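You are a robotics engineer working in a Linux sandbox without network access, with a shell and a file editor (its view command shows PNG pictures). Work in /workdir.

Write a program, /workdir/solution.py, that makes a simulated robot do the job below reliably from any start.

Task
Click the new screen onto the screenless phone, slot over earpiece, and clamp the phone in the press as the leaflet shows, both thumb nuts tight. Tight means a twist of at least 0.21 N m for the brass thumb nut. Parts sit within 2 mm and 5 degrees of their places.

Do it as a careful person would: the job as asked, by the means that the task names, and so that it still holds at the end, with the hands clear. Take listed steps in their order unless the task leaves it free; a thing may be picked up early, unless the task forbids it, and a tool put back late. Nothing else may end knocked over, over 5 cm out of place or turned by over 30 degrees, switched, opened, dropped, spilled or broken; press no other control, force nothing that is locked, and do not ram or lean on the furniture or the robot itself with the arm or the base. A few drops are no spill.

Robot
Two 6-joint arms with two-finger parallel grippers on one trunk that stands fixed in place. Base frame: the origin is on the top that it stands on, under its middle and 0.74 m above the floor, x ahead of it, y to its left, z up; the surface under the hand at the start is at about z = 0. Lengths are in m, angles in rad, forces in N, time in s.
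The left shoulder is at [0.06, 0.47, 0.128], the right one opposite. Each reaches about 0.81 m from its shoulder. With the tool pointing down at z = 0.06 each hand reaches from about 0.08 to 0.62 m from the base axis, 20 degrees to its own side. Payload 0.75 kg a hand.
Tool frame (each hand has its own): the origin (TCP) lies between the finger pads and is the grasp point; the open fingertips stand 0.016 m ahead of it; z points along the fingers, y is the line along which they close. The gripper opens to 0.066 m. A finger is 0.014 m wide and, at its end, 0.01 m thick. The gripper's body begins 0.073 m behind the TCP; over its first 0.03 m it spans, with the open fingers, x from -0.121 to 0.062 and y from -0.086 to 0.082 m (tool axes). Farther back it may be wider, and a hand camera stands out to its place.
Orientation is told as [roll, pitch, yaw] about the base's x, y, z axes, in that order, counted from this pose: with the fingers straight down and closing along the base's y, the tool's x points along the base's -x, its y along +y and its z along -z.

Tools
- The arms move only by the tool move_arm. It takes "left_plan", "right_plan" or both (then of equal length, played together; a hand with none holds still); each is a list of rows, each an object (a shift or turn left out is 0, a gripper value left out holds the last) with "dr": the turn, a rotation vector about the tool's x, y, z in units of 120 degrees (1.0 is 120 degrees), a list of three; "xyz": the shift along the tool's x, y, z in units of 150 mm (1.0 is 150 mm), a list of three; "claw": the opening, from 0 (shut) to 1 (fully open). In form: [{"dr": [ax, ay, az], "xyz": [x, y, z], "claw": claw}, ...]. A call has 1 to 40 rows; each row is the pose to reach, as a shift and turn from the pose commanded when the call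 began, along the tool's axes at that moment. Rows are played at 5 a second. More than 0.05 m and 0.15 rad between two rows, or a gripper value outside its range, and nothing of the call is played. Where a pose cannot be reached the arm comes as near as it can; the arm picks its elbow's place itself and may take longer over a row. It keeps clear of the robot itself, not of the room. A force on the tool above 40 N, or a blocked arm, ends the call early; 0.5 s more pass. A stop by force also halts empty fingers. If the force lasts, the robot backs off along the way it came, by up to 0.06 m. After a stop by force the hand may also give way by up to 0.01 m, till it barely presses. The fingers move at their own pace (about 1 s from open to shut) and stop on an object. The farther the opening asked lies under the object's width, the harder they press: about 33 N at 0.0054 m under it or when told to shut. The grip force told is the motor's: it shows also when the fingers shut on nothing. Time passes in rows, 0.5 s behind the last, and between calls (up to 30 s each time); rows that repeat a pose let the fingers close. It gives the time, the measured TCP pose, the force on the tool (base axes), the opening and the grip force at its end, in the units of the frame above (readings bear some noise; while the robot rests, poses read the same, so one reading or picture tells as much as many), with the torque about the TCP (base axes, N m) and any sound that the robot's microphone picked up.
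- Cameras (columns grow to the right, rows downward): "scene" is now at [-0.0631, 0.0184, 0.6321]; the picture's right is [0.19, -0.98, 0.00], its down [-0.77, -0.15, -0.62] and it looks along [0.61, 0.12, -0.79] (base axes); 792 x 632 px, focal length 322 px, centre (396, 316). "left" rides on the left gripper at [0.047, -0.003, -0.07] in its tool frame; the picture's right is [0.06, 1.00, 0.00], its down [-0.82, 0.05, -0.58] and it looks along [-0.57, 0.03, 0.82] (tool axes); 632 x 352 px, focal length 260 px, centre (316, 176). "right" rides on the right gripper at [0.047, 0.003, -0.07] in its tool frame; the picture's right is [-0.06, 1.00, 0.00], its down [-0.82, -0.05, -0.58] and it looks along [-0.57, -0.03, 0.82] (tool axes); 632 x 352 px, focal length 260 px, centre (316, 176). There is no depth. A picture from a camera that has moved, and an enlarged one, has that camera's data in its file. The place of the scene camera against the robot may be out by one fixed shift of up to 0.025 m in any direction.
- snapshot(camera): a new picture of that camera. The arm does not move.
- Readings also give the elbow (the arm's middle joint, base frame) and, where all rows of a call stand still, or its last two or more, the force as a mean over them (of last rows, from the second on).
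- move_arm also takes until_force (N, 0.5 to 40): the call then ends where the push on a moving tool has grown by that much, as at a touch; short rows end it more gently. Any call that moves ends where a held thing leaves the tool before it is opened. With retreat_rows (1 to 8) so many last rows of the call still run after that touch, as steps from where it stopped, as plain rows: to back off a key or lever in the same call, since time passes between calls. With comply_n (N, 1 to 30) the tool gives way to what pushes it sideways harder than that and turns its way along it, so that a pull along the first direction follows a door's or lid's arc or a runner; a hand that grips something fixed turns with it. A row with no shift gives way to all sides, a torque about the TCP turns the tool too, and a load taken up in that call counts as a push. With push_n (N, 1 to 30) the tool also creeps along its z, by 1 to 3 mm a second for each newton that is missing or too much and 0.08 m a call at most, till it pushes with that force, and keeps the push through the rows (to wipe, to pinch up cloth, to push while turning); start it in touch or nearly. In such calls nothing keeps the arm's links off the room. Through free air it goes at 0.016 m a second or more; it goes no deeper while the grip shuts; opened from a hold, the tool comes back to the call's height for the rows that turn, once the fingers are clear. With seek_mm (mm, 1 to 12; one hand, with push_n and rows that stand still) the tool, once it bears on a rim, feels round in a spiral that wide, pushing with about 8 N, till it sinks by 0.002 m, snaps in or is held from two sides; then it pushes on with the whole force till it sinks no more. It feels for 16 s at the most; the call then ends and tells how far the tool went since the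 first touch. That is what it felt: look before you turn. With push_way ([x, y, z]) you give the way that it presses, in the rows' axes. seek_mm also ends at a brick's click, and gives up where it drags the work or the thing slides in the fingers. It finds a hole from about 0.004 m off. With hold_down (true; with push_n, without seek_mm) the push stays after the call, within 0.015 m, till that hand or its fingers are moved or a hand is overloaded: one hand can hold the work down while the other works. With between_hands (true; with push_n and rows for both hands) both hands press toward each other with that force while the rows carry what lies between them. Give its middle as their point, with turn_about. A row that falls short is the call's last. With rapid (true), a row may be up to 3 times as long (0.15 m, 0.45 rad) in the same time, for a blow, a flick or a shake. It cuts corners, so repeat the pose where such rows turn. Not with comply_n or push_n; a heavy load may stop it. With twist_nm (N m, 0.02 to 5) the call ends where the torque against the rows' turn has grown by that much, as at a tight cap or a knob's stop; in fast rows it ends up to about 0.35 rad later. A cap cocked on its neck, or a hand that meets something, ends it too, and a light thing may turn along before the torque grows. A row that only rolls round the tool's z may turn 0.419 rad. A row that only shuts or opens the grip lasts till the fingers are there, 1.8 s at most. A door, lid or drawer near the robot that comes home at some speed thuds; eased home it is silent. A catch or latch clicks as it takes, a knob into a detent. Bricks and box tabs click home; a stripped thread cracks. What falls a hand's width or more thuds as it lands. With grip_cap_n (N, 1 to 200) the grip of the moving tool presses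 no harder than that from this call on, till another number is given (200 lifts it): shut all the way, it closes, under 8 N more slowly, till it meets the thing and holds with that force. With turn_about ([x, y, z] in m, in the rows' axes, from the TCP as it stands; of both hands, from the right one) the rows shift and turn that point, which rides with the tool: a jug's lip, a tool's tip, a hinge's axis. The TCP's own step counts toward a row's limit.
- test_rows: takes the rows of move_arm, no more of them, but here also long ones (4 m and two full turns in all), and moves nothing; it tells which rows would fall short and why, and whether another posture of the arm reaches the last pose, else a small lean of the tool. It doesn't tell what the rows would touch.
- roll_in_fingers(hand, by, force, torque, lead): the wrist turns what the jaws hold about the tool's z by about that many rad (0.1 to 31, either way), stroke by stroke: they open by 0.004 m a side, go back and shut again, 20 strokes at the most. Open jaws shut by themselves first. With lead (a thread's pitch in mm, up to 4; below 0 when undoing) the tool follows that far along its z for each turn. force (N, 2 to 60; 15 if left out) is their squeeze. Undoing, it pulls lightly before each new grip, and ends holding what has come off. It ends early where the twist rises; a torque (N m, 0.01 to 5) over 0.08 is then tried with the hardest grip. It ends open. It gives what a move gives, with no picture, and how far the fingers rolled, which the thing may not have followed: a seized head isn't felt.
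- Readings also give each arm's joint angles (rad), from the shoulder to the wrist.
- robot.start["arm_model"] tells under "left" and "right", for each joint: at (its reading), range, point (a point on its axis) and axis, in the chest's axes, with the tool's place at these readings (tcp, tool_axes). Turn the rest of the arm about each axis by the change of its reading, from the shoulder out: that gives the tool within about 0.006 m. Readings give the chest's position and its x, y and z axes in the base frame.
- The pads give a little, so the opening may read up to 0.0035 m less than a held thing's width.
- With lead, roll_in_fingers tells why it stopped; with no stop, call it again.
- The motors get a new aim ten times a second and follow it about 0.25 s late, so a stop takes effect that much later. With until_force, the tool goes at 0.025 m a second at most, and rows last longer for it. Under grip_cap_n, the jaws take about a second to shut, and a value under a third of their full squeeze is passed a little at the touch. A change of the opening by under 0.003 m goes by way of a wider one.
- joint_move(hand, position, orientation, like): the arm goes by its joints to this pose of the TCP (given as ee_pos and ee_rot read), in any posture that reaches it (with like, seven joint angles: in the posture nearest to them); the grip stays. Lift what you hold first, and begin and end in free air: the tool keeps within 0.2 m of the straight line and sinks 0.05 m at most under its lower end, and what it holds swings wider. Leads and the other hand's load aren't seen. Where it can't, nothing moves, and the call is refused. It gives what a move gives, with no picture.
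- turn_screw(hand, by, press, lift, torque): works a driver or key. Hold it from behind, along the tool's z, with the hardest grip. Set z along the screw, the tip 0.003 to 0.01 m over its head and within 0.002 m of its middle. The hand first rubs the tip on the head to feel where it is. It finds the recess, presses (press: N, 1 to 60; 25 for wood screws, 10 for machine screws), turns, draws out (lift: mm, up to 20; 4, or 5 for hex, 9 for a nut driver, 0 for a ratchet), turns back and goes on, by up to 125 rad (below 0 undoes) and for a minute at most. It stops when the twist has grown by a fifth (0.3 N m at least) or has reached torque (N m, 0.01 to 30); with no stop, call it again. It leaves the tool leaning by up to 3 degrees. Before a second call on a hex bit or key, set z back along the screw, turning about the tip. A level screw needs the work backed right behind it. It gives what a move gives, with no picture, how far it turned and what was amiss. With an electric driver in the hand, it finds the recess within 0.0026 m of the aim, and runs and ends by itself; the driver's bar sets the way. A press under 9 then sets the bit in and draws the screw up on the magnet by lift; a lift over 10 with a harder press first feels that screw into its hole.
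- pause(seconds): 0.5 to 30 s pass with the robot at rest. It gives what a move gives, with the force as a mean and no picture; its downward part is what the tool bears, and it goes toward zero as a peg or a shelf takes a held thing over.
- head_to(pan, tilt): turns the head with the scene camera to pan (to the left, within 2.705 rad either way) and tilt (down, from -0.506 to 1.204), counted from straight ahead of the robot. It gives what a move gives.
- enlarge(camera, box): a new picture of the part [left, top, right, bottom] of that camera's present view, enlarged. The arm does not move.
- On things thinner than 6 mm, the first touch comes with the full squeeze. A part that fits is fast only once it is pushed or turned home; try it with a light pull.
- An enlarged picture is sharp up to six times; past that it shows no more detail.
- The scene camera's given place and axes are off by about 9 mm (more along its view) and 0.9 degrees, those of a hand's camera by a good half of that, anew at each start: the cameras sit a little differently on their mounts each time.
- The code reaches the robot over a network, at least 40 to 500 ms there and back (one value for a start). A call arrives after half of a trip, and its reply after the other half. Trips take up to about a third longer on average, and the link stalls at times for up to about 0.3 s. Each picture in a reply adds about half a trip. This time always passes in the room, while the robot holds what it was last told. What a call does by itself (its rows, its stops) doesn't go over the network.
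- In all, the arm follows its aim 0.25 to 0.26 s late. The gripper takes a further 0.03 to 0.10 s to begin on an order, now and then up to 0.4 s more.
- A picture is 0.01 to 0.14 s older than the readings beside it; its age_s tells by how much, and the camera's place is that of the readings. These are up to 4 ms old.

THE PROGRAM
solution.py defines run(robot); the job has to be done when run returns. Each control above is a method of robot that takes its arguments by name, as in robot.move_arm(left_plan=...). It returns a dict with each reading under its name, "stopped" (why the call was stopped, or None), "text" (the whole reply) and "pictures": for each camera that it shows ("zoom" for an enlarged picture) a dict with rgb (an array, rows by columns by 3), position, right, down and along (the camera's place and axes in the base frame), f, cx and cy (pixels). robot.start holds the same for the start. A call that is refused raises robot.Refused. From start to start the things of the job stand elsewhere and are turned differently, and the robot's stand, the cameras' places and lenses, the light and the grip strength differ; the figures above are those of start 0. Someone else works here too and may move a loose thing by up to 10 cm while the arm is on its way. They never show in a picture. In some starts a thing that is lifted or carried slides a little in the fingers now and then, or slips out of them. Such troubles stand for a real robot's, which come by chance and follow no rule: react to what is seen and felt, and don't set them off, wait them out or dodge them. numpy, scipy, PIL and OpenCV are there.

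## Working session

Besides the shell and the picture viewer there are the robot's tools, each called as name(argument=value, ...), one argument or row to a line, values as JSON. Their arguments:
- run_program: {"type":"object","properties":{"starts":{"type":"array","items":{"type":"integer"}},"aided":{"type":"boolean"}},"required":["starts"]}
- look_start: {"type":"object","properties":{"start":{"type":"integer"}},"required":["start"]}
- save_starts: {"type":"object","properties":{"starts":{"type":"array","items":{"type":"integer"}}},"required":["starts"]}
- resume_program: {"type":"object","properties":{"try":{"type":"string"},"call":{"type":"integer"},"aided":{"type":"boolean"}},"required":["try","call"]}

Start 0 reads:
clock: 0.0
left_ee_pos: [0.3372, 0.2471, 0.2355]
left_ee_rot: [0.008, 0.009, -0.002]
left_force: [-0.3, -0.9, -0.5]
left_torque: [0.04, -0.01, 0.01]
left_finger_gap: 0.0661
left_gripper_force: 0.1
left_joint angles: [0.679, -0.005, 0.0, 1.552, -0.002, 1.607, 0.675]
left_elbow: [0.1032, 0.431, 0.4273]
right_ee_pos: [0.3327, -0.1175, 0.2343]
right_ee_rot: [-0.012, 0.011, 0.003]
right_force: [0.5, 0.6, -0.2]
right_torque: [0.0, 0.02, 0.0]
right_finger_gap: 0.0656
right_gripper_force: 0.1
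right_joint angles: [0.913, 0.323, 0.0, 1.114, 0.002, 1.723, 0.908]
right_elbow: [0.154, -0.3475, 0.3928]
chest position: [0.0001, 0.0, 0.128]
chest axes: [[1.0, -0.0002, 0.0], [0.0002, 1.0, 0.0], [0.0, 0.0, 1.0]]
head pan, tilt: [0.187, 0.904]
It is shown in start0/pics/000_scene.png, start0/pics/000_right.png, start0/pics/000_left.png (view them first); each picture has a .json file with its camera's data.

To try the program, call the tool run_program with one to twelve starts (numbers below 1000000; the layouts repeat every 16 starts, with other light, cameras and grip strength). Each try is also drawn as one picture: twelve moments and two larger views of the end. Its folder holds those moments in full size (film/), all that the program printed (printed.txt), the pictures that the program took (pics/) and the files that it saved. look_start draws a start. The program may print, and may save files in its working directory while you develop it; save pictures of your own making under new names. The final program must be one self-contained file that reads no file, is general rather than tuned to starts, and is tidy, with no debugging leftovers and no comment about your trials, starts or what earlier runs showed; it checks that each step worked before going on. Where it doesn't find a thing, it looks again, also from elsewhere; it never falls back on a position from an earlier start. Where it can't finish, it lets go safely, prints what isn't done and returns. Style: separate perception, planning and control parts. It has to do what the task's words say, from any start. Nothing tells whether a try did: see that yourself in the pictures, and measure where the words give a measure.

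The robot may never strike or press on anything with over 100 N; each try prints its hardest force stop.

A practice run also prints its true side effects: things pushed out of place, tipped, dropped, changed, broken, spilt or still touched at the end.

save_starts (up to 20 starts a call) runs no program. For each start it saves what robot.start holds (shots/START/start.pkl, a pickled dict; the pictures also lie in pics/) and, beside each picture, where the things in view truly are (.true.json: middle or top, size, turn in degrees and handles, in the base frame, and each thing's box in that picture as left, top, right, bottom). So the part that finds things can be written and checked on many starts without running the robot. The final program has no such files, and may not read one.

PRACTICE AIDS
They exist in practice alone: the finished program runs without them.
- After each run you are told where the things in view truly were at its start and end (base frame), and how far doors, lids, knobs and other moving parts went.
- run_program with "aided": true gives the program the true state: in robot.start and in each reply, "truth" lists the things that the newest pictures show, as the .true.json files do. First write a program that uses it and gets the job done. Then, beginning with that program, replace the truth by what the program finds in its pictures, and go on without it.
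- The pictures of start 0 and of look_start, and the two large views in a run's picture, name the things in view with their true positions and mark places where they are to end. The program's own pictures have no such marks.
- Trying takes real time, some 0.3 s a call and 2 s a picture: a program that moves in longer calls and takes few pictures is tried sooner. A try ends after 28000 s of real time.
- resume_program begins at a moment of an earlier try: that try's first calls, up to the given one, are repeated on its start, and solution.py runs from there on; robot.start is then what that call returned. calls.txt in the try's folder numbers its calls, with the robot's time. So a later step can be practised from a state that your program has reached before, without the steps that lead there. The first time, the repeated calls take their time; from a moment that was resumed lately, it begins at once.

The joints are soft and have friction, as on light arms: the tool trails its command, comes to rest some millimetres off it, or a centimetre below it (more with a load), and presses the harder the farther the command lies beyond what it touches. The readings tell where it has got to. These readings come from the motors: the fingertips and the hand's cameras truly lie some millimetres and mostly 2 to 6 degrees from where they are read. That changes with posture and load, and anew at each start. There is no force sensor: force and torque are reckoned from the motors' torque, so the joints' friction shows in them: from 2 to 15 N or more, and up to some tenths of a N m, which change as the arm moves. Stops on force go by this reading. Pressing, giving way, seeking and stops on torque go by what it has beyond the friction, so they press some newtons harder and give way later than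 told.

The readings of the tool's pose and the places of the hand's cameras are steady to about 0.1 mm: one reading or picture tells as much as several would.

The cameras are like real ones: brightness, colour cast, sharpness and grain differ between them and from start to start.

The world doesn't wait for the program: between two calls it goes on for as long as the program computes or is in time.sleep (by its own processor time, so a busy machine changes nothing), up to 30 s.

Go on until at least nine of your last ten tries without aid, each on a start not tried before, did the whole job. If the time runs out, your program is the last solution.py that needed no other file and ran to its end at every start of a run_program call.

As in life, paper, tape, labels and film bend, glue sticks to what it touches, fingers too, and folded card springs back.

```bash
cd /workdir; ls -laR . | head -50; cat start0/pics/*.json; nproc; free -g; python3 -c "import cv2, scipy, numpy; print(cv2.__version__, scipy.__version__, numpy.__version__)"
```

```text
.:
total 16
drwxr-xr-x  4 agent agent 4096 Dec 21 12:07 .
drwxr-xr-x 22 root  root  4096 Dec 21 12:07 ..
drwxr-xr-x  2 agent agent 4096 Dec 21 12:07 pics
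drwxr-xr-x  3 agent agent 4096 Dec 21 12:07 start0

./pics:
total 8
drwxr-xr-x 2 agent agent 4096 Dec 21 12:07 .
drwxr-xr-x 4 agent agent 4096 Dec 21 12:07 ..

./start0:
total 12
drwxr-xr-x 3 agent agent 4096 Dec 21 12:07 .
drwxr-xr-x 4 agent agent 4096 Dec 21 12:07 ..
drwxr-xr-x 2 agent agent 4096 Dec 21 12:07 pics

./start0/pics:
total 1136
drwxr-xr-x 2 agent agent   4096 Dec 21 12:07 .
drwxr-xr-x 3 agent agent   4096 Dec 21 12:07 ..
-rw-r--r-- 1 agent agent    196 Jan  1  1970 000_left.json
-rw-r--r-- 1 agent agent 263122 Jan  1  1970 000_left.png
-rw-r--r-- 1 agent agent    198 Jan  1  1970 000_right.json
-rw-r--r-- 1 agent agent 250934 Jan  1  1970 000_right.png
-rw-r--r-- 1 agent agent    198 Jan  1  1970 000_scene.json
-rw-r--r-- 1 agent agent 619987 Jan  1  1970 000_scene.png
{"position": [0.2907, 0.2442, 0.3059], "right": [-0.058, 0.9983, 0.0098], "down": [0.8214, 0.0421, 0.5687], "along": [0.5674, 0.0411, -0.8224], "f": 260.0, "cx": 316.0, "cy": 176.0, "age_s": 0.08}{"position": [0.2858, -0.1141, 0.3051], "right": [0.055, 0.9984, -0.0127], "down": [0.8226, -0.038, 0.5674], "along": [0.566, -0.0417, -0.8234], "f": 260.0, "cx": 316.0, "cy": 176.0, "age_s": 0.106}{"position": [-0.0631, 0.0184, 0.6321], "right": [0.1862, -0.9825, 0.0], "down": [-0.772, -0.1463, -0.6185], "along": [0.6077, 0.1152, -0.7858], "f": 322.1, "cx": 396.0, "cy": 316.0, "age_s": 0.085}2
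               total        used        free      shared  buff/cache   available
Mem:               3           0           3           0           0           3
Swap:              0           0           0
4.12.0 1.16.1 2.3.5
```

View /workdir/start0/pics/000_scene.png

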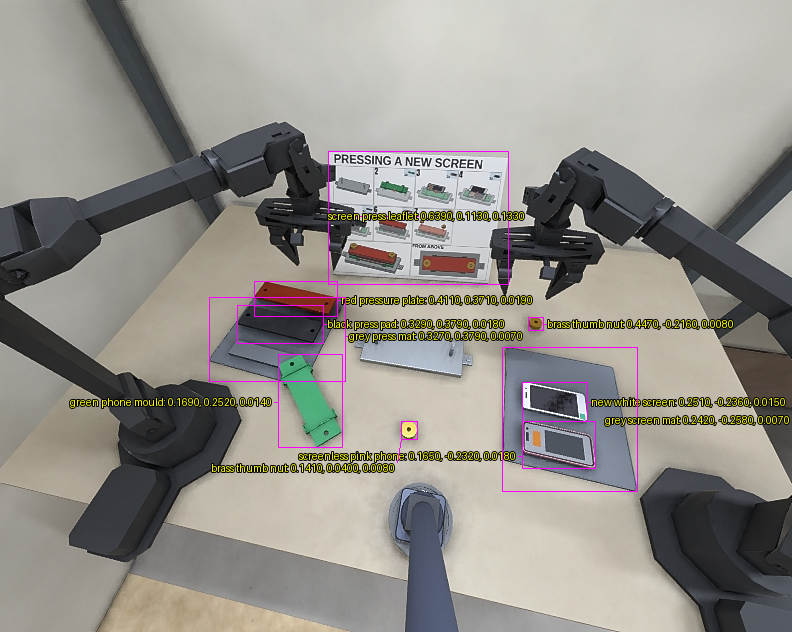

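View /workdir/start0/pics/000_right.png

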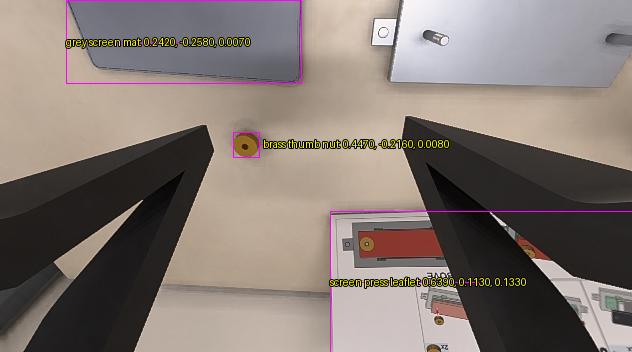

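View /workdir/start0/pics/000_left.png

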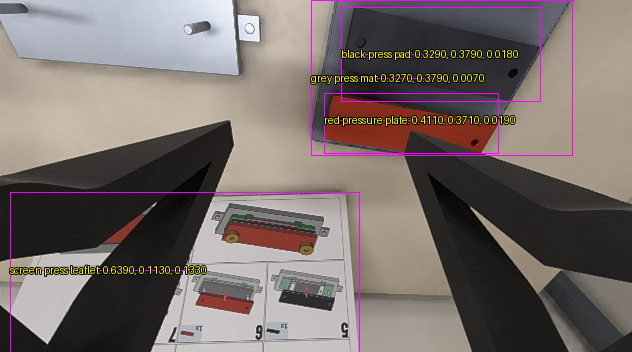

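save_starts(
  starts=[0,1,2,3,4,5,6,7,8,9,10,11,12,13,14,15],
)

```text
shots/0: start.pkl, pics/000_scene.true.json, pics/000_right.true.json, pics/000_left.true.json
shots/1: start.pkl, pics/000_scene.true.json, pics/000_right.true.json, pics/000_left.true.json
shots/2: start.pkl, pics/000_scene.true.json, pics/000_right.true.json, pics/000_left.true.json
shots/3: start.pkl, pics/000_scene.true.json, pics/000_right.true.json, pics/000_left.true.json
shots/4: start.pkl, pics/000_scene.true.json, pics/000_right.true.json, pics/000_left.true.json
shots/5: start.pkl, pics/000_scene.true.json, pics/000_right.true.json, pics/000_left.true.json
shots/6: start.pkl, pics/000_scene.true.json, pics/000_right.true.json, pics/000_left.true.json
shots/7: start.pkl, pics/000_scene.true.json, pics/000_right.true.json, pics/000_left.true.json
shots/8: start.pkl, pics/000_scene.true.json, pics/000_right.true.json, pics/000_left.true.json
shots/9: start.pkl, pics/000_scene.true.json, pics/000_right.true.json, pics/000_left.true.json
shots/10: start.pkl, pics/000_scene.true.json, pics/000_right.true.json, pics/000_left.true.json
shots/11: start.pkl, pics/000_scene.true.json, pics/000_right.true.json, pics/000_left.true.json
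shots/12: start.pkl, pics/000_scene.true.json, pics/000_right.true.json, pics/000_left.true.json
shots/13: start.pkl, pics/000_scene.true.json, pics/000_right.true.json, pics/000_left.true.json
shots/14: start.pkl, pics/000_scene.true.json, pics/000_right.true.json, pics/000_left.true.json
shots/15: start.pkl, pics/000_scene.true.json, pics/000_right.true.json, pics/000_left.true.json
```

```bash
cd /workdir; cat > solution.py <<'EOF'
import numpy as np, pickle
def run(robot):
    s = robot.start
    for k,v in s.items():
        if k not in ('pictures',):
            print(k, ':', v)
    print(dir(robot))
    r = robot.enlarge(camera='scene', box=[320,145,515,295])
    print(r['text'])
    r = robot.enlarge(camera='scene', box=[325,150,425,225])
    r = robot.enlarge(camera='scene', box=[415,150,515,225])
    r = robot.enlarge(camera='scene', box=[325,205,425,285])
    r = robot.enlarge(camera='scene', box=[405,205,515,285])
    r = robot.enlarge(camera='scene', box=[500,370,630,480])
    r = robot.enlarge(camera='scene', box=[250,345,380,455])
    r = robot.enlarge(camera='scene', box=[220,270,350,375])
    r = robot.enlarge(camera='scene', box=[345,300,480,400])
    print({k:(v if k!='rgb' else v.shape) for k,v in r['pictures']['zoom'].items()})
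EOF
```

```text
(no output)
```

run_program(
  starts=[0],
  aided=true,
)

```text
start 0: the program ran to its end; ended at 1 s after 9 calls; force stops 0; side effects: none; picture: runs/002_start0/film.png
truly, at the start (base frame, m): green phone mould middle [0.169, 0.252, 0.014], turned -137.0 degrees; screenless pink phone middle [0.165, -0.232, 0.018], turned -93.0 degrees; black press pad middle [0.329, 0.379, 0.018], turned -95.0 degrees; red pressure plate middle [0.411, 0.371, 0.019], turned -95.0 degrees; new white screen middle [0.251, -0.236, 0.015], turned -93.0 degrees; brass thumb nut middle [0.141, 0.04, 0.008], turned 117.0 degrees; brass thumb nut middle [0.447, -0.216, 0.008], turned 65.0 degrees; grey press mat middle [0.327, 0.379, 0.007], turned -95.0 degrees; grey screen mat middle [0.242, -0.258, 0.007], turned -93.0 degrees; screen press leaflet middle [0.639, 0.113, 0.133], turned -84.0 degrees
truly, at the end (base frame, m): green phone mould middle [0.169, 0.252, 0.014], turned -137.0 degrees; screenless pink phone middle [0.165, -0.232, 0.018], turned -93.0 degrees; black press pad middle [0.329, 0.379, 0.018], turned -95.0 degrees; red pressure plate middle [0.411, 0.371, 0.019], turned -95.0 degrees; new white screen middle [0.251, -0.236, 0.015], turned -93.0 degrees; brass thumb nut middle [0.141, 0.04, 0.008], turned 117.0 degrees; brass thumb nut middle [0.447, -0.216, 0.008], turned 65.0 degrees; grey press mat middle [0.327, 0.379, 0.007], turned -95.0 degrees; grey screen mat middle [0.242, -0.258, 0.007], turned -93.0 degrees; screen press leaflet middle [0.639, 0.113, 0.133], turned -84.0 degrees
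: -93.0, 'tilt': 0, 'foot_top_z': [0.0, 0.014]}, {'name': 'screen press leaflet', 'centre': [0.639, 0.113, 0.133], 'size': [0.42, 0.193, 0.265], 'yaw': -84.0, 'tilt': 0, 'foot_top_z': [0.0, 0.265]}]
arm_model : {'left': {'at': [0.67823, -0.00454, 0.0, 1.55212, -0.00105, 1.6071, 0.67562], 'range': [[-3.05433, 3.05433], [-1.81514, 1.22173], [0.0, 0.0], [0.03491, 3.10669], [-3.05433, 3.05433], [-1.8326, 2.19911], [-3.05433, 3.05433]], 'point': [[0.06, 0.47, -0.048], [0.06, 0.47, 0.0], [0.06, 0.47, 0.0], [0.1053, 0.4335, 0.3003], [0.261, 0.3081, 0.3049], [0.3388, 0.2453, 0.3073], [0.3379, 0.2463, 0.2025]], 'axis': [[0.0, 0.0, -1.0], [0.6274, 0.7787, 0.0], [0.0, 0.0, 0.0], [0.6274, 0.7787, 0.0], [-0.7785, 0.6272, -0.0232], [0.6274, 0.7787, 0.0011], [0.0094, -0.009, 0.9999]], 'slides': [False, False, False, False, False, False, False], 'tcp': [0.337, 0.2471, 0.1075], 'tool_axes': [[-1.0, 0.0017, 0.0087], [0.0018, 1.0, 0.009], [-0.0086, 0.009, -0.9999]]}, 'right': {'at': [0.91193, 0.32254, 0.0, 1.11352, 0.00122, 1.72177, 0.90687], 'range': [[-3.05433, 3.05433], [-1.81514, 1.22173], [0.0, 0.0], [0.03491, 3.10669], [-3.05433, 3.05433], [-1.8326, 2.19911], [-3.05433, 3.05433]], 'point': [[0.06, -0.47, -0.048], [0.06, -0.47, 0.0], [0.06, -0.47, 0.0], [0.1528, -0.3501, 0.2657], [0.2741, -0.1934, 0.2925], [0.3348, -0.1151, 0.306], [0.3336, -0.1163, 0.2013]], 'axis': [[0.0, 0.0, 1.0], [-0.7907, 0.6122, 0.0], [0.0, 0.0, 0.0], [-0.7907, 0.6122, 0.0], [0.6066, 0.7836, 0.1343], [-0.7908, 0.612, 0.0012], [-0.0109, -0.0122, -0.9999]], 'slides': [False, False, False, False, False, False, False], 'tcp': [0.3327, -0.1175, 0.1063], 'tool_axes': [[-0.9999, -0.0045, 0.0102], [-0.0046, 0.9999, -0.0121], [-0.0101, -0.0122, -0.9999]]}}
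['Refused', '__class__', '__delattr__', '__dict__', '__dir__', '__doc__', '__eq__', '__firstlineno__', '__format__', '__ge__', '__getattr__', '__getattribute__', '__getstate__', '__gt__', '__hash__', '__init__', '__init_subclass__', '__le__', '__lt__', '__module__', '__ne__', '__new__', '__reduce__', '__reduce_ex__', '__repr__', '__setattr__', '__sizeof__', '__static_attributes__', '__str__', '__subclasshook__', '__weakref__', '_answer', '_n', 'start']
4.06 times; it has an f, cx and cy of its own
{'position': array([-0.0631,  0.0184,  0.6321]), 'right': array([ 0.1864, -0.9825,  0.    ]), 'down': array([-0.772 , -0.1465, -0.6185]), 'along': array([ 0.6077,  0.1153, -0.7858]), 'f': 1889.6, 'cx': 299.2, 'cy': 116.5, 'age_s': 0.105, 'rgb': (632, 792, 3)}
```

```bash
cd /workdir; ls -R runs | head -60; cat runs/002_start0/printed.txt | cut -c1-3000; cat runs/002_start0/calls.txt; cat shots/0/pics/000_scene.true.json
```

```text
runs:
002_start0

runs/002_start0:
calls.txt
film
film.png
pics
printed.txt
solution.py

runs/002_start0/film:
00_0s.png
01_0s.png
02_0s.png
03_0s.png
04_0s.png
05_0s.png
06_1s.png
07_1s.png
08_1s.png
09_1s.png
10_1s.png
11_1s.png

runs/002_start0/pics:
000_left.json
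000_left.png
000_right.json
000_right.png
000_scene.json
000_scene.png
001_zoom.json
001_zoom.png
002_zoom.json
002_zoom.png
003_zoom.json
003_zoom.png
004_zoom.json
004_zoom.png
005_zoom.json
005_zoom.png
006_zoom.json
006_zoom.png
007_zoom.json
007_zoom.png
008_zoom.json
008_zoom.png
009_zoom.json
009_zoom.png
stopped : None
text : clock: 0.0
left_ee_pos: [0.3372, 0.2471, 0.2355]
left_ee_rot: [0.008, 0.009, -0.002]
left_force: [-0.3, -0.9, -0.5]
left_torque: [0.04, -0.01, 0.01]
left_finger_gap: 0.0661
left_gripper_force: 0.1
left_joint angles: [0.679, -0.005, 0.0, 1.552, -0.002, 1.607, 0.675]
left_elbow: [0.1032, 0.431, 0.4273]
right_ee_pos: [0.3327, -0.1175, 0.2343]
right_ee_rot: [-0.012, 0.011, 0.003]
right_force: [0.5, 0.6, -0.2]
right_torque: [0.0, 0.02, 0.0]
right_finger_gap: 0.0656
right_gripper_force: 0.1
right_joint angles: [0.913, 0.323, 0.0, 1.114, 0.002, 1.723, 0.908]
right_elbow: [0.154, -0.3475, 0.3928]
chest position: [0.0001, 0.0, 0.128]
chest axes: [[1.0, -0.0002, 0.0], [0.0002, 1.0, 0.0], [0.0, 0.0, 1.0]]
head pan, tilt: [0.187, 0.904]
clock : 0.0
left_ee_pos : [0.3372, 0.2471, 0.2355]
left_ee_rot : [0.008, 0.009, -0.002]
left_force : [-0.3, -0.9, -0.5]
left_torque : [0.04, -0.01, 0.01]
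left_finger_gap : 0.0661
left_gripper_force : 0.1
left_joint angles : [0.679, -0.005, 0.0, 1.552, -0.002, 1.607, 0.675]
left_elbow : [0.1032, 0.431, 0.4273]
right_ee_pos : [0.3327, -0.1175, 0.2343]
right_ee_rot : [-0.012, 0.011, 0.003]
right_force : [0.5, 0.6, -0.2]
right_torque : [0.0, 0.02, 0.0]
right_finger_gap : 0.0656
right_gripper_force : 0.1
right_joint angles : [0.913, 0.323, 0.0, 1.114, 0.002, 1.723, 0.908]
right_elbow : [0.154, -0.3475, 0.3928]
chest position : [0.0001, 0.0, 0.128]
chest axes : [[1.0, -0.0002, 0.0], [0.0002, 1.0, 0.0], [0.0, 0.0, 1.0]]
head pan, tilt : [0.187, 0.904]
truth : [{'name': 'green phone mould', 'centre': [0.169, 0.252, 0.014], 'size': [0.194, 0.066, 0.012], 'yaw': -137.0, 'tilt': 5, 'foot_top_z': [0.0, 0.027]}, {'name': 'screenless pink phone', 'centre': [0.165, -0.232, 0.018], 'size': [0.125, 0.059, 0.007], 'yaw': -93.0, 'tilt': 0, 'foot_top_z': [0.014, 0.021]}, {'name': 'black press pad', 'centre': [0.329, 0.379, 0.018], 'size': [0.194, 0.056, 0.008], 'yaw': -95.0, 'tilt': 0, 'foot_top_z': [0.014, 0.022]}, {'name': 'red pressure plate', 'centre': [0.411, 0.371, 0.019], 'size': [0.2, 0.054, 0.01], 'yaw': -95.0, 'tilt': 0, 'foot_top_z': [0.014, 0.024]}, {'name': 'new white screen', 'centre': [0.251, -0.236, 0.015], 'size': [0.122, 0.056, 0.002], 'yaw': -93.0, 'tilt': 0, 'foot_top_z': [0.014, 0.016]}, {'name': 'brass thumb nut', 'centre': [0.141, 0.04, 0.008], 'size': [0.03, 0.03, 0.016], 'yaw': 117.0, 'tilt': 0, 'foot_top_z': [0.0, 0.016]}, {'name': 'brass thumb nut', 'centre': [0.447, -0.216, 0.008], 'size': [0.03, 0.03, 0.016], 'yaw': 65.0, 'tilt': 0, 'foot_top_z': [0.0, 0.016]}, {'name': 'grey press mat', 'centre': [0.327, 0.379, 0.007], 'size': [0.23, 0.25, 0.014], 'yaw': -95.0, 'tilt': 0, 'foot_top_z': [0.0, 0.014]}, {'name': 'grey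 screen mat', 'centre': [0.242, -0.258, 0.007], 'size': [0.23, 0.25, 0.014], 'yaw': -93.0, 'tilt': 0, 'foot_top_z': [0.0, 0.014]}, {'name': 'screen press leaflet', 'centre': [0.639, 0.113, 0.133], 'size': [0.42, 0.193, 0.265], 'yaw': -84.0, 'tilt': 0, 'foot_top_z': [0.0, 0.265]}]
arm_model : {'left': {'at': [0.67823, -0.00454, 0.0, 1.55212, -0.00105, 1.6071, 0.67562], 'range': [[-3.05433, 3.05433], [-1.81514, 1.22173], [0.0, 0.0], [0.03491, 3.10669], [-3.05433, 3.05433], [-1.8326, 2.19911], [-3.05433, 3.05433]], 'point': [[0.06, 0.47, -0.048], [0.06, 0.47, 0.0], [0.06, 0.47, 0.0], [0.1053, 0.4335, 0.3003], [0.261, 0.3081, 0.3049], [0.3388, 0.2453, 0.3073], [0.3379, 0.2463, 0.2025]], 'axis': [[0.0, 0.0, -1.0], [0.6274, 0.7787, 0.0], [0.0, 0.0, 0.0], [0.6274, 0.7787, 0.0], [-0.7785, 0.6272, -0.0232], [0.6274, 0.7787, 0.0011], [0.0094, -0.009, 0.9999]], 'slides': [False, False, False, False, False, False, False], 'tcp': [0.337, 0.2471, 0.1075], 'tool_axes': [[-1.0, 0.0017, 0.0087], [0.0018, 1.0, 0.009], [-0.0086, 0.009, -0.9999]]}, 'right': {'at': [0.91193, 0.32254, 0.0, 1.11352, 0.00122, 1.72177, 0.90687], 'range': [[-3.05433, 3.05433], [-1.81514, 1.22173], [0.0, 0.0], [0.03491, 3.10669], [-3.05433, 3.05433], [-1.8326, 2.19911], [-3.05433, 3.05433]], 'point': [[0.06, -0.47, -0.048], [0.06, -0.47, 0.0], [0.06, -0.47, 0.0], [0.1528, -0.3501, 0.2657], [0.2741, -0.1934, 0.2925], [0.3348, -0.1151, 0.306], [0.3336, -0.1163, 0.2013]], 'axis': [[0.0, 0.0, 1.0], [-0.7907, 0.6122, 0.0], [0.0, 0.0, 0.0], [-0.7907, 0.6122, 0.0], [0.6066, 0.7836, 0.1343], [-0.7908, 0.612, 0.0012], [-0.0109, -0.0122, -0.9999]], 'slides': [False, False, False, False, False, False, False], 'tcp': [0.3327, -0.1175, 0.1063], 'tool_axes': [[-0.9999, -0.0045, 0.0102], [-0.0046, 0.9999, -0.0121], [-0.0101, -0.0122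, -0.9999]]}}
['Refused', '__class__', '__delattr__', '__dict__', '__dir__', '__doc__', '__eq__', '__firstlineno__', '__format__', '__ge__', '__getattr__', '__getattribute__', '__getstate__', '__gt__', '__hash__', '__init__', '__init_subclass__', '__le__', '__lt__', '__module__', '__ne__', '__new__', '__reduce__', '__reduce_ex__', '__repr__', '__setattr__', '__sizeof__', '__static_attributes__', '__str__', '__subclasshook__', '__weakref__', '_answer', '_n', 'start']
4.06 times; it has an f, cx and cy of its own
{'position': array([-0.0631,  0.0184,  0.6321]), 'right': array([ 0.1864, -0.9825,  0.    ]), 'down': array([-0.772 , -0.1465, -0.6185]), 'along': array([ 0.6077,  0.1153, -0.7858]), 'f': 1889.6, 'cx': 299.2, 'cy': 116.5, 'age_s': 0.105, 'rgb': (632, 792, 3)}
1 0.1 s enlarge
2 0.2 s enlarge
3 0.3 s enlarge
4 0.4 s enlarge
5 0.5 s enlarge
6 0.6 s enlarge
7 0.7 s enlarge
8 0.8 s enlarge
9 0.9 s enlarge
{"time_s": 0.0, "things": [{"name": "green phone mould", "centre": [0.169, 0.252, 0.014], "size": [0.194, 0.066, 0.012], "yaw": -137.0, "tilt": 5, "foot_top_z": [0.0, 0.027], "box": [278, 354, 342, 447]}, {"name": "screenless pink phone", "centre": [0.165, -0.232, 0.018], "size": [0.125, 0.059, 0.007], "yaw": -93.0, "tilt": 0, "foot_top_z": [0.014, 0.021], "box": [522, 421, 595, 468]}, {"name": "black press pad", "centre": [0.329, 0.379, 0.018], "size": [0.194, 0.056, 0.008], "yaw": -95.0, "tilt": 0, "foot_top_z": [0.014, 0.022], "box": [237, 305, 323, 343]}, {"name": "red pressure plate", "centre": [0.411, 0.371, 0.019], "size": [0.2, 0.054, 0.01], "yaw": -95.0, "tilt": 0, "foot_top_z": [0.014, 0.024], "box": [254, 281, 337, 316]}, {"name": "new white screen", "centre": [0.251, -0.236, 0.015], "size": [0.122, 0.056, 0.002], "yaw": -93.0, "tilt": 0, "foot_top_z": [0.014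, 0.016], "box": [522, 382, 587, 421]}, {"name": "brass thumb nut", "centre": [0.141, 0.04, 0.008], "size": [0.03, 0.03, 0.016], "yaw": 117.0, "tilt": 0, "foot_top_z": [0.0, 0.016], "box": [401, 421, 417, 439]}, {"name": "brass thumb nut", "centre": [0.447, -0.216, 0.008], "size": [0.03, 0.03, 0.016], "yaw": 65.0, "tilt": 0, "foot_top_z": [0.0, 0.016], "box": [528, 317, 543, 330]}, {"name": "grey press mat", "centre": [0.327, 0.379, 0.007], "size": [0.23, 0.25, 0.014], "yaw": -95.0, "tilt": 0, "foot_top_z": [0.0, 0.014], "box": [209, 297, 345, 381]}, {"name": "grey screen mat", "centre": [0.242, -0.258, 0.007], "size": [0.23, 0.25, 0.014], "yaw": -93.0, "tilt": 0, "foot_top_z": [0.0, 0.014], "box": [502, 347, 637, 491]}, {"name": "screen press leaflet", "centre": [0.639, 0.113, 0.133], "size": [0.42, 0.193, 0.265], "yaw": -84.0, "tilt": 0, "foot_top_z": [0.0, 0.265], "box": [328, 151, 508, 284]}]}
```

View /workdir/runs/002_start0/pics/001_zoom.png

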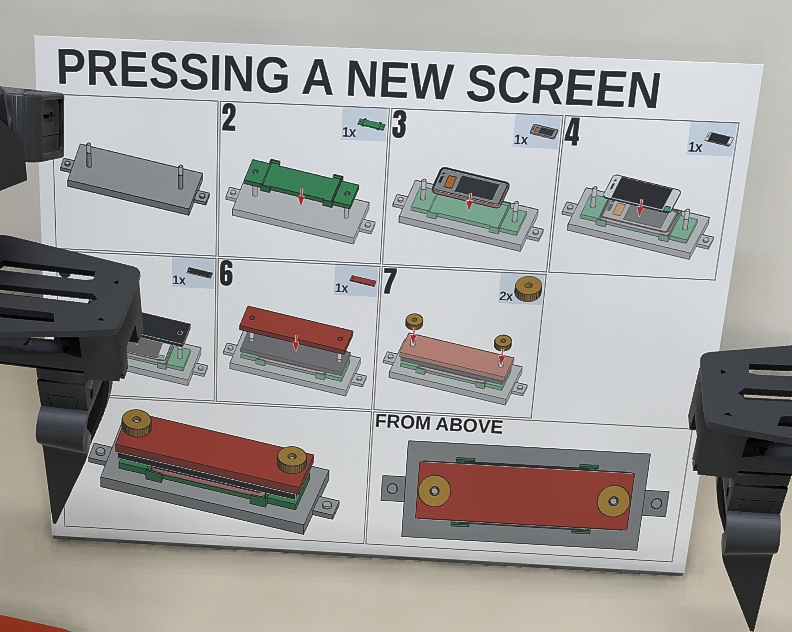

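View /workdir/runs/002_start0/pics/003_zoom.png

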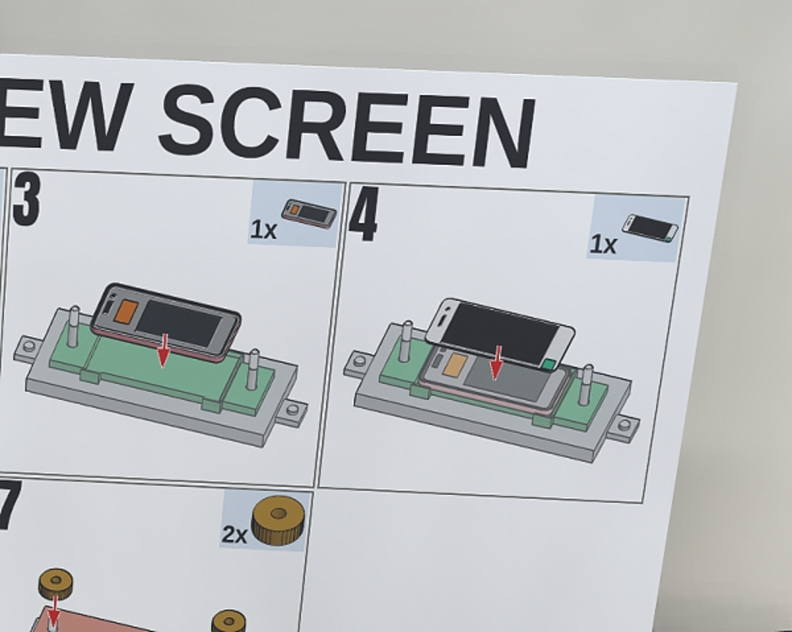

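View /workdir/runs/002_start0/pics/006_zoom.png

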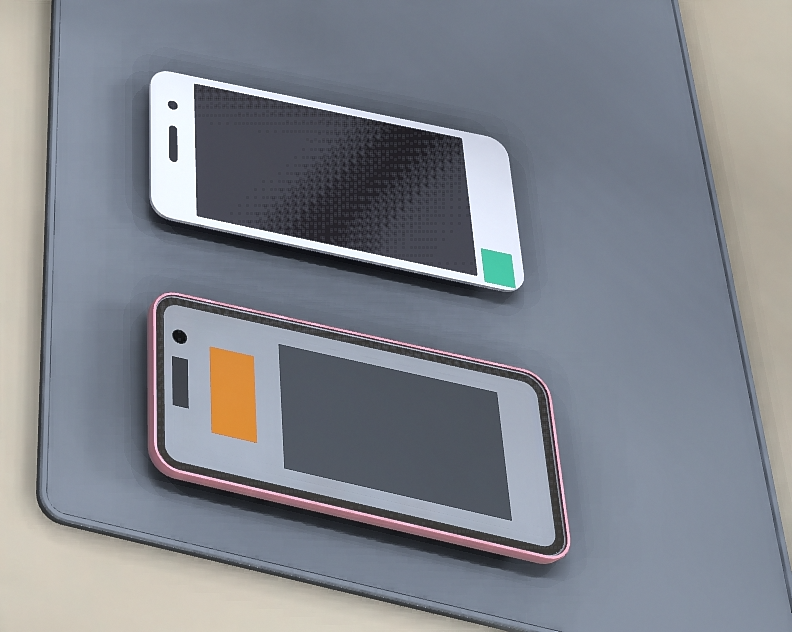

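View /workdir/runs/002_start0/pics/007_zoom.png

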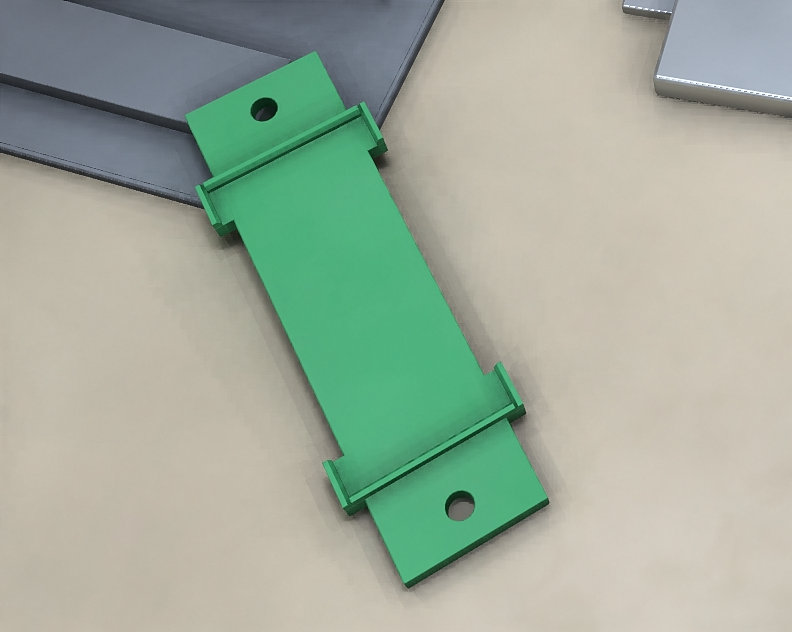

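View /workdir/runs/002_start0/pics/008_zoom.png

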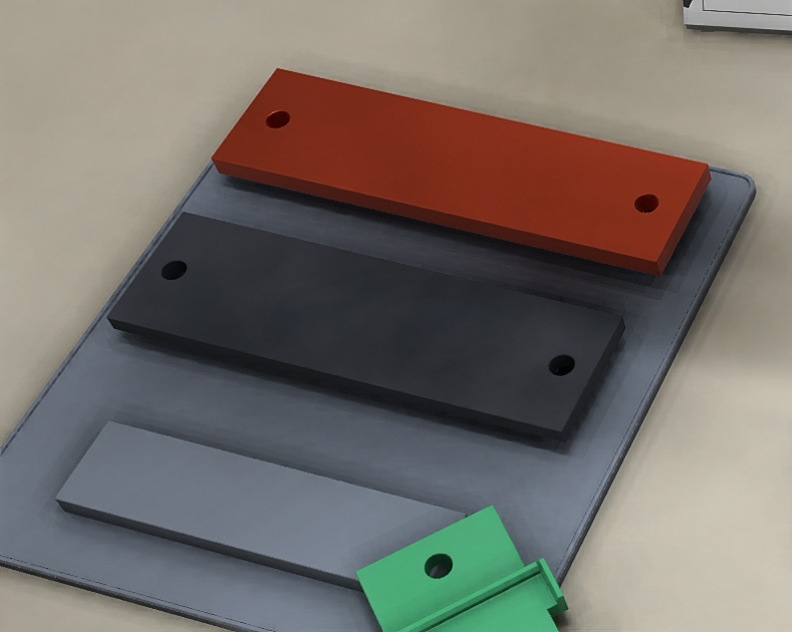

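View /workdir/runs/002_start0/pics/009_zoom.png

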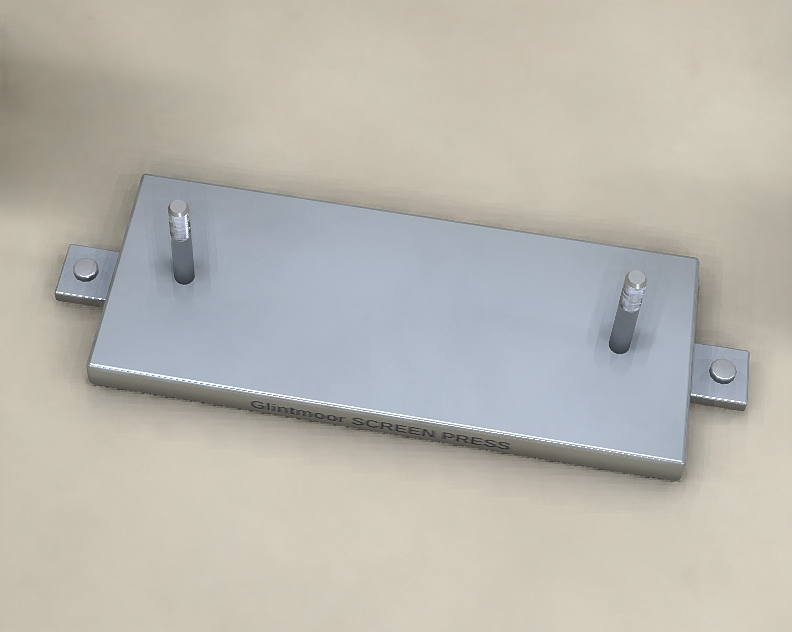

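View /workdir/runs/002_start0/film.png

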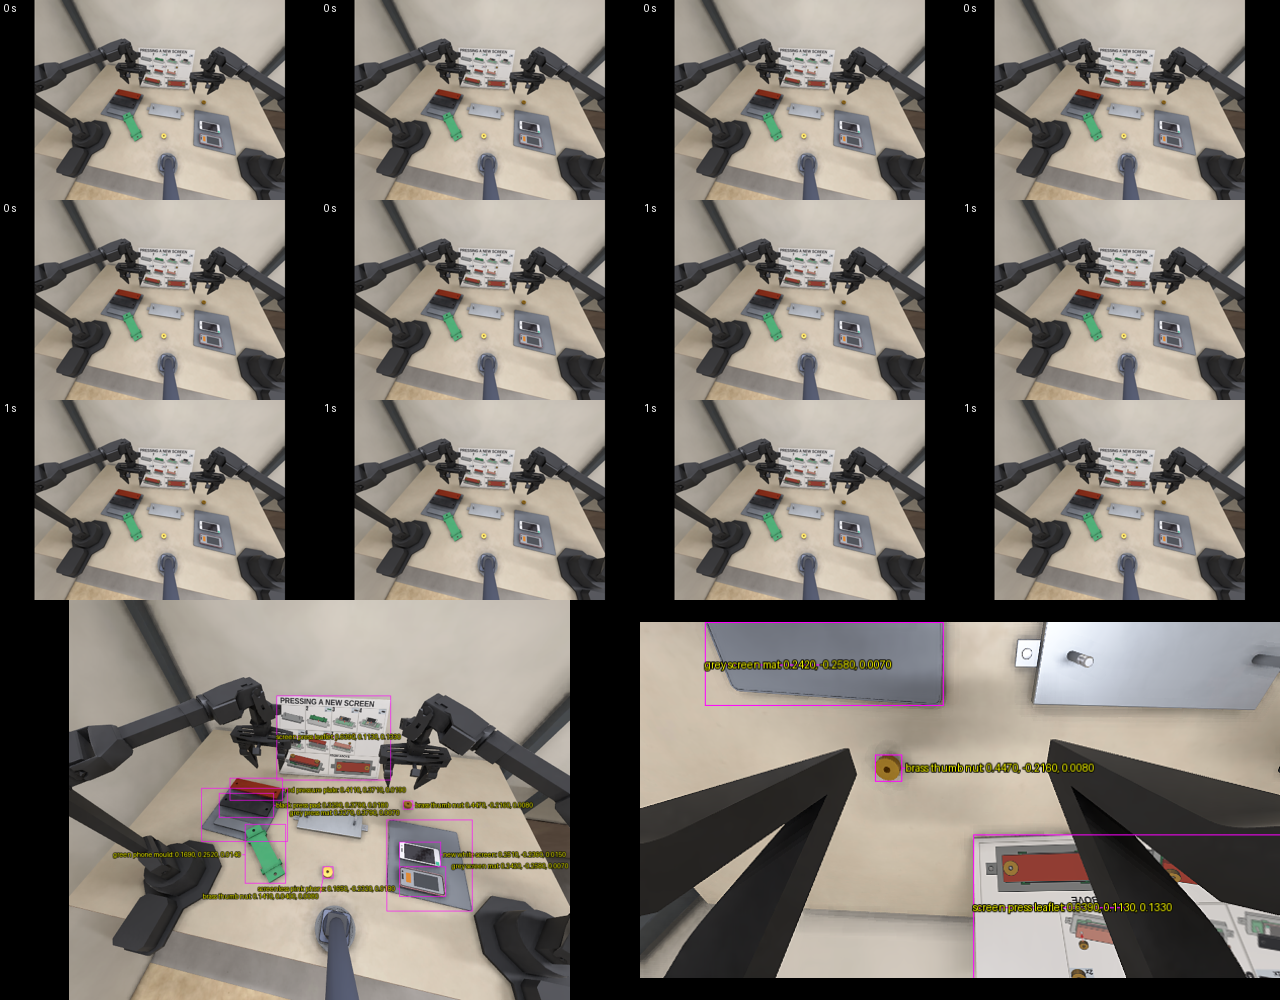

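```bash
cd /workdir; cat > /tmp/m.py <<'EOF'
import pickle, numpy as np, cv2, json
ims=[]
for s in range(16):
    d=pickle.load(open(f'shots/{s}/start.pkl','rb'))
    p=d['pictures']['scene']
    im=p['rgb'][:,:,::-1].copy()
    cv2.putText(im,str(s),(110,160),0,1,(0,0,255),2)
    ims.append(im[120:560,100:720])
    print(s, p['position'], p['f'], p['rgb'].shape, d['head pan, tilt'], d['left_ee_pos'], d['right_ee_pos'], d['pictures']['left']['f'], d['pictures']['right']['f'], d['arm_model']['left']['point'][0], d['chest position'])
    t=json.load(open(f'shots/{s}/pics/000_scene.true.json'))
    print('   ', '; '.join(f"{x['name'].split()[-1]} {x['centre']} {x['yaw']:.0f} t{x['tilt']}" for x in t['things']))
for k in range(4):
    a=ims[4*k:4*k+4]
    cv2.imwrite(f'/tmp/lay{k}.png',np.vstack([np.hstack(a[:2]),np.hstack(a[2:])]))
EOF
python3 /tmp/m.py
```

```text
0 [-0.0631  0.0184  0.6321] 322.1 (632, 792, 3) [0.187, 0.904] [0.3372, 0.2471, 0.2355] [0.3327, -0.1175, 0.2343] 260.0 260.0 [0.06, 0.47, -0.048] [0.0001, 0.0, 0.128]
    mould [0.169, 0.252, 0.014] -137 t5; phone [0.165, -0.232, 0.018] -93 t0; pad [0.329, 0.379, 0.018] -95 t0; plate [0.411, 0.371, 0.019] -95 t0; screen [0.251, -0.236, 0.015] -93 t0; nut [0.141, 0.04, 0.008] 117 t0; nut [0.447, -0.216, 0.008] 65 t0; mat [0.327, 0.379, 0.007] -95 t0; mat [0.242, -0.258, 0.007] -93 t0; leaflet [0.639, 0.113, 0.133] -84 t0
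1 [-0.0815  0.0061  0.6133] 383.3 (632, 792, 3) [0.077, 1.115] [0.3276, 0.1307, 0.2687] [0.323, -0.1416, 0.235] 260.0 260.0 [0.06, 0.47, -0.048] [-0.0001, 0.0001, 0.1279]
    mould [0.186, 0.068, 0.006] 131 t0; phone [0.263, -0.263, 0.018] -93 t0; pad [0.241, 0.3, 0.018] -92 t0; plate [0.323, 0.297, 0.019] -92 t0; screen [0.348, -0.268, 0.015] -93 t0; nut [0.072, -0.18, 0.008] -164 t0; nut [0.252, -0.158, 0.008] 43 t0; mat [0.339, -0.29, 0.007] -93 t0; leaflet [0.57, 0.109, 0.133] -101 t0; mat [0.239, 0.3, 0.007] -92 t0
2 [-0.0688 -0.0103  0.6246] 410.7 (632, 792, 3) [-0.112, 0.981] [0.3403, 0.0909, 0.2333] [0.3316, -0.2528, 0.2353] 260.0 260.0 [0.06, 0.47, -0.048] [-0.0, -0.0001, 0.128]
    mould [0.211, -0.03, 0.018] -68 t11; phone [0.233, -0.391, 0.018] -75 t0; pad [0.292, 0.243, 0.018] -113 t0; plate [0.367, 0.211, 0.019] -113 t0; screen [0.316, -0.369, 0.015] -75 t0; nut [0.046, -0.282, 0.008] -72 t0; nut [0.418, -0.119, 0.008] -144 t0; mat [0.314, -0.393, 0.007] -75 t0; mat [0.29, 0.244, 0.007] -113 t0; leaflet [0.606, -0.125, 0.133] -92 t0
3 [-0.0806  0.0186  0.6155] 335.4 (632, 792, 3) [0.23, 1.086] [0.275, 0.2229, 0.3033] [0.3512, -0.0397, 0.2331] 260.0 260.0 [0.06, 0.47, -0.048] [0.0001, -0.0, 0.1281]
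    mould [0.075, 0.223, 0.006] -112 t0; phone [0.271, -0.11, 0.018] -95 t0; pad [0.392, 0.443, 0.018] -90 t0; plate [0.474, 0.443, 0.019] -90 t0; screen [0.357, -0.116, 0.015] -95 t0; nut [0.113, 0.078, 0.008] -27 t0; nut [0.351, -0.217, 0.012] -169 t0; mat [0.347, -0.138, 0.007] -95 t0; mat [0.39, 0.443, 0.007] -90 t0; leaflet [0.636, 0.201, 0.133] -91 t0
4 [-0.0782  0.0333  0.6213] 368.2 (632, 792, 3) [0.386, 1.019] [0.3897, 0.3872, 0.2901] [0.2887, -0.0027, 0.2328] 260.0 260.0 [0.06, 0.47, -0.048] [-0.0001, -0.0001, 0.1278]
    mould [0.128, 0.184, 0.006] -170 t0; phone [0.209, -0.165, 0.018] -64 t0; pad [0.344, 0.474, 0.018] -72 t0; plate [0.422, 0.5, 0.019] -72 t0; screen [0.286, -0.127, 0.015] -64 t0; nut [0.397, 0.147, 0.008] -31 t0; nut [0.473, 0.084, 0.008] -144 t0; mat [0.288, -0.15, 0.007] -64 t0; mat [0.342, 0.474, 0.007] -72 t0; leaflet [0.645, 0.23, 0.133] -93 t0
5 [-0.0793 -0.0021  0.6149] 338.4 (632, 792, 3) [-0.026, 1.094] [0.3055, 0.1779, 0.2942] [0.3449, -0.0759, 0.2335] 260.0 260.0 [0.06, 0.47, -0.048] [0.0, -0.0001, 0.1281]
    mould [0.105, 0.168, 0.006] -68 t0; phone [0.29, -0.305, 0.018] -83 t0; pad [0.291, 0.292, 0.018] -112 t0; plate [0.367, 0.262, 0.019] -112 t0; screen [0.375, -0.294, 0.015] -83 t0; nut [0.178, -0.062, 0.008] 52 t0; nut [0.466, 0.022, 0.008] 164 t0; mat [0.289, 0.293, 0.007] -112 t0; mat [0.37, -0.317, 0.007] -83 t0; leaflet [0.647, -0.027, 0.133] -95 t0
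6 [-0.0722  0.0051  0.621 ] 328.9 (632, 792, 3) [0.059, 1.023] [0.2799, 0.2166, 0.3017] [0.3473, -0.0603, 0.233] 260.0 260.0 [0.06, 0.47, -0.048] [-0.0, -0.0001, 0.1278]
    mould [0.283, 0.144, 0.014] -180 t15; phone [0.211, -0.224, 0.018] -112 t0; pad [0.353, 0.338, 0.018] -104 t0; plate [0.433, 0.319, 0.019] -104 t0; screen [0.291, -0.256, 0.015] -112 t0; nut [0.511, -0.029, 0.008] 33 t0; nut [0.442, 0.045, 0.008] -119 t0; mat [0.275, -0.274, 0.007] -112 t0; mat [0.351, 0.339, 0.007] -104 t0; leaflet [0.657, -0.039, 0.133] -89 t0
7 [-0.0614  0.0063  0.6321] 307.8 (632, 792, 3) [0.065, 0.902] [0.3298, 0.125, 0.2345] [0.3308, -0.1229, 0.2342] 260.0 260.0 [0.06, 0.47, -0.048] [0.0002, 0.0001, 0.1281]
    mould [0.155, 0.086, 0.009] 81 t1; phone [0.251, -0.288, 0.018] -82 t0; pad [0.265, 0.285, 0.018] -76 t0; plate [0.345, 0.305, 0.019] -76 t0; screen [0.336, -0.276, 0.015] -82 t0; nut [0.154, -0.057, 0.008] -56 t0; nut [0.425, -0.017, 0.008] 54 t0; mat [0.263, 0.285, 0.007] -76 t0; mat [0.331, -0.299, 0.007] -82 t0; leaflet [0.61, -0.057, 0.133] -86 t0
8 [-0.0641 -0.0009  0.6289] 304.1 (632, 792, 3) [-0.009, 0.935] [0.3146, 0.1601, 0.2346] [0.338, -0.1011, 0.2337] 260.0 260.0 [0.06, 0.47, -0.048] [-0.0002, -0.0, 0.128]
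    mould [0.155, 0.051, 0.006] 80 t0; phone [0.154, -0.228, 0.018] -100 t0; pad [0.268, 0.329, 0.018] -89 t0; plate [0.35, 0.33, 0.019] -89 t0; screen [0.238, -0.243, 0.015] -100 t0; nut [0.391, -0.007, 0.008] -86 t0; nut [0.43, 0.07, 0.008] -136 t0; mat [0.266, 0.329, 0.007] -89 t0; leaflet [0.602, -0.057, 0.133] -87 t0; mat [0.227, -0.263, 0.007] -100 t0
9 [-0.0898 -0.0116  0.608 ] 302.5 (632, 792, 3) [-0.164, 1.187] [0.3258, 0.1354, 0.2705] [0.3296, -0.124, 0.2679] 260.0 260.0 [0.06, 0.47, -0.048] [0.0, 0.0, 0.128]
    mould [0.208, 0.275, 0.014] 35 t5; phone [0.2, -0.3, 0.018] -102 t0; pad [0.367, 0.248, 0.018] -97 t0; plate [0.449, 0.239, 0.019] -97 t0; screen [0.284, -0.318, 0.015] -102 t0; nut [0.194, -0.404, 0.012] 74 t0; nut [0.225, -0.118, 0.008] 58 t0; mat [0.365, 0.248, 0.007] -97 t0; mat [0.271, -0.338, 0.007] -102 t0; leaflet [0.641, 0.045, 0.133] -83 t0
10 [-0.0814  0.0162  0.6145] 381.5 (632, 792, 3) [0.202, 1.1] [0.3423, 0.2395, 0.2353] [0.3335, -0.1151, 0.2338] 260.0 260.0 [0.06, 0.47, -0.048] [0.0001, -0.0, 0.1281]
    mould [0.255, 0.185, 0.016] 4 t18; phone [0.169, -0.178, 0.018] -111 t0; pad [0.347, 0.371, 0.018] -100 t0; plate [0.428, 0.358, 0.019] -100 t0; screen [0.249, -0.209, 0.015] -111 t0; nut [0.415, 0.117, 0.008] -27 t0; nut [0.426, -0.16, 0.008] 171 t0; mat [0.345, 0.372, 0.007] -100 t0; mat [0.234, -0.227, 0.007] -111 t0; leaflet [0.632, 0.032, 0.133] -94 t0
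11 [-0.0685 -0.0014  0.6244] 322.4 (632, 792, 3) [-0.016, 0.984] [0.2808, 0.0657, 0.2844] [0.3522, -0.2239, 0.2355] 260.0 260.0 [0.06, 0.47, -0.048] [-0.0001, 0.0, 0.1281]
    mould [0.345, -0.065, 0.02] 139 t0; phone [0.216, -0.298, 0.018] -97 t0; pad [0.291, 0.269, 0.018] -82 t0; plate [0.373, 0.28, 0.019] -82 t0; screen [0.301, -0.309, 0.015] -97 t0; nut [0.442, 0.062, 0.008] -99 t0; nut [0.517, -0.26, 0.008] -77 t0; mat [0.29, -0.33, 0.007] -97 t0; mat [0.289, 0.269, 0.007] -82 t0; leaflet [0.618, 0.032, 0.133] -103 t0
12 [-0.0629  0.0186  0.6323] 296.4 (632, 792, 3) [0.19, 0.901] [0.3268, 0.1321, 0.2344] [0.3169, -0.1543, 0.2349] 260.0 260.0 [0.06, 0.47, -0.048] [0.0002, 0.0, 0.1281]
    mould [0.182, 0.28, 0.014] 62 t10; phone [0.221, -0.282, 0.018] -62 t0; pad [0.318, 0.263, 0.018] -107 t0; plate [0.397, 0.239, 0.019] -107 t0; screen [0.297, -0.242, 0.015] -62 t0; nut [0.414, -0.282, 0.012] 45 t0; nut [0.31, -0.342, 0.012] 93 t0; mat [0.301, -0.265, 0.007] -62 t0; mat [0.316, 0.264, 0.007] -107 t0; leaflet [0.61, 0.027, 0.133] -90 t0
13 [-0.0797  0.0128  0.6152] 319.7 (632, 792, 3) [0.157, 1.091] [0.3498, 0.2278, 0.235] [0.2784, -0.0746, 0.2756] 260.0 260.0 [0.06, 0.47, -0.048] [-0.0003, -0.0, 0.128]
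    mould [0.084, 0.23, 0.015] -150 t6; phone [0.149, -0.255, 0.018] -76 t0; pad [0.262, 0.291, 0.018] -105 t0; plate [0.342, 0.27, 0.019] -105 t0; screen [0.232, -0.234, 0.015] -76 t0; nut [0.396, 0.048, 0.008] -173 t0; nut [0.363, -0.009, 0.008] 33 t0; mat [0.26, 0.292, 0.007] -105 t0; mat [0.23, -0.257, 0.007] -76 t0; leaflet [0.573, -0.028, 0.133] -88 t0
14 [-0.0742 -0.0088  0.6195] 391.5 (632, 792, 3) [-0.103, 1.04] [0.3149, 0.1596, 0.235] [0.3594, -0.2111, 0.2351] 260.0 260.0 [0.06, 0.47, -0.048] [-0.0001, -0.0001, 0.1278]
    mould [0.203, 0.222, 0.015] -138 t5; phone [0.206, -0.33, 0.018] -95 t0; pad [0.36, 0.271, 0.018] -78 t0; plate [0.441, 0.288, 0.019] -78 t0; screen [0.291, -0.337, 0.015] -95 t0; nut [0.227, -0.125, 0.008] -148 t0; nut [0.344, -0.18, 0.008] 59 t3; mat [0.358, 0.27, 0.007] -78 t0; mat [0.281, -0.359, 0.007] -95 t0; leaflet [0.644, -0.054, 0.133] -88 t0
15 [-0.0806  0.003   0.6139] 339.1 (632, 792, 3) [0.037, 1.108] [0.345, 0.2354, 0.2355] [0.3449, -0.0735, 0.2333] 260.0 260.0 [0.06, 0.47, -0.048] [-0.0001, -0.0, 0.1282]
    mould [0.186, 0.314, 0.015] -145 t5; phone [0.169, -0.194, 0.018] -107 t0; pad [0.335, 0.364, 0.018] -84 t0; plate [0.416, 0.372, 0.019] -84 t0; screen [0.251, -0.219, 0.015] -107 t0; nut [0.422, 0.161, 0.008] 38 t0; nut [0.15, -0.293, 0.012] 35 t0; mat [0.333, 0.364, 0.007] -84 t0; leaflet [0.587, -0.042, 0.133] -98 t0; mat [0.237, -0.237, 0.007] -107 t0
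```

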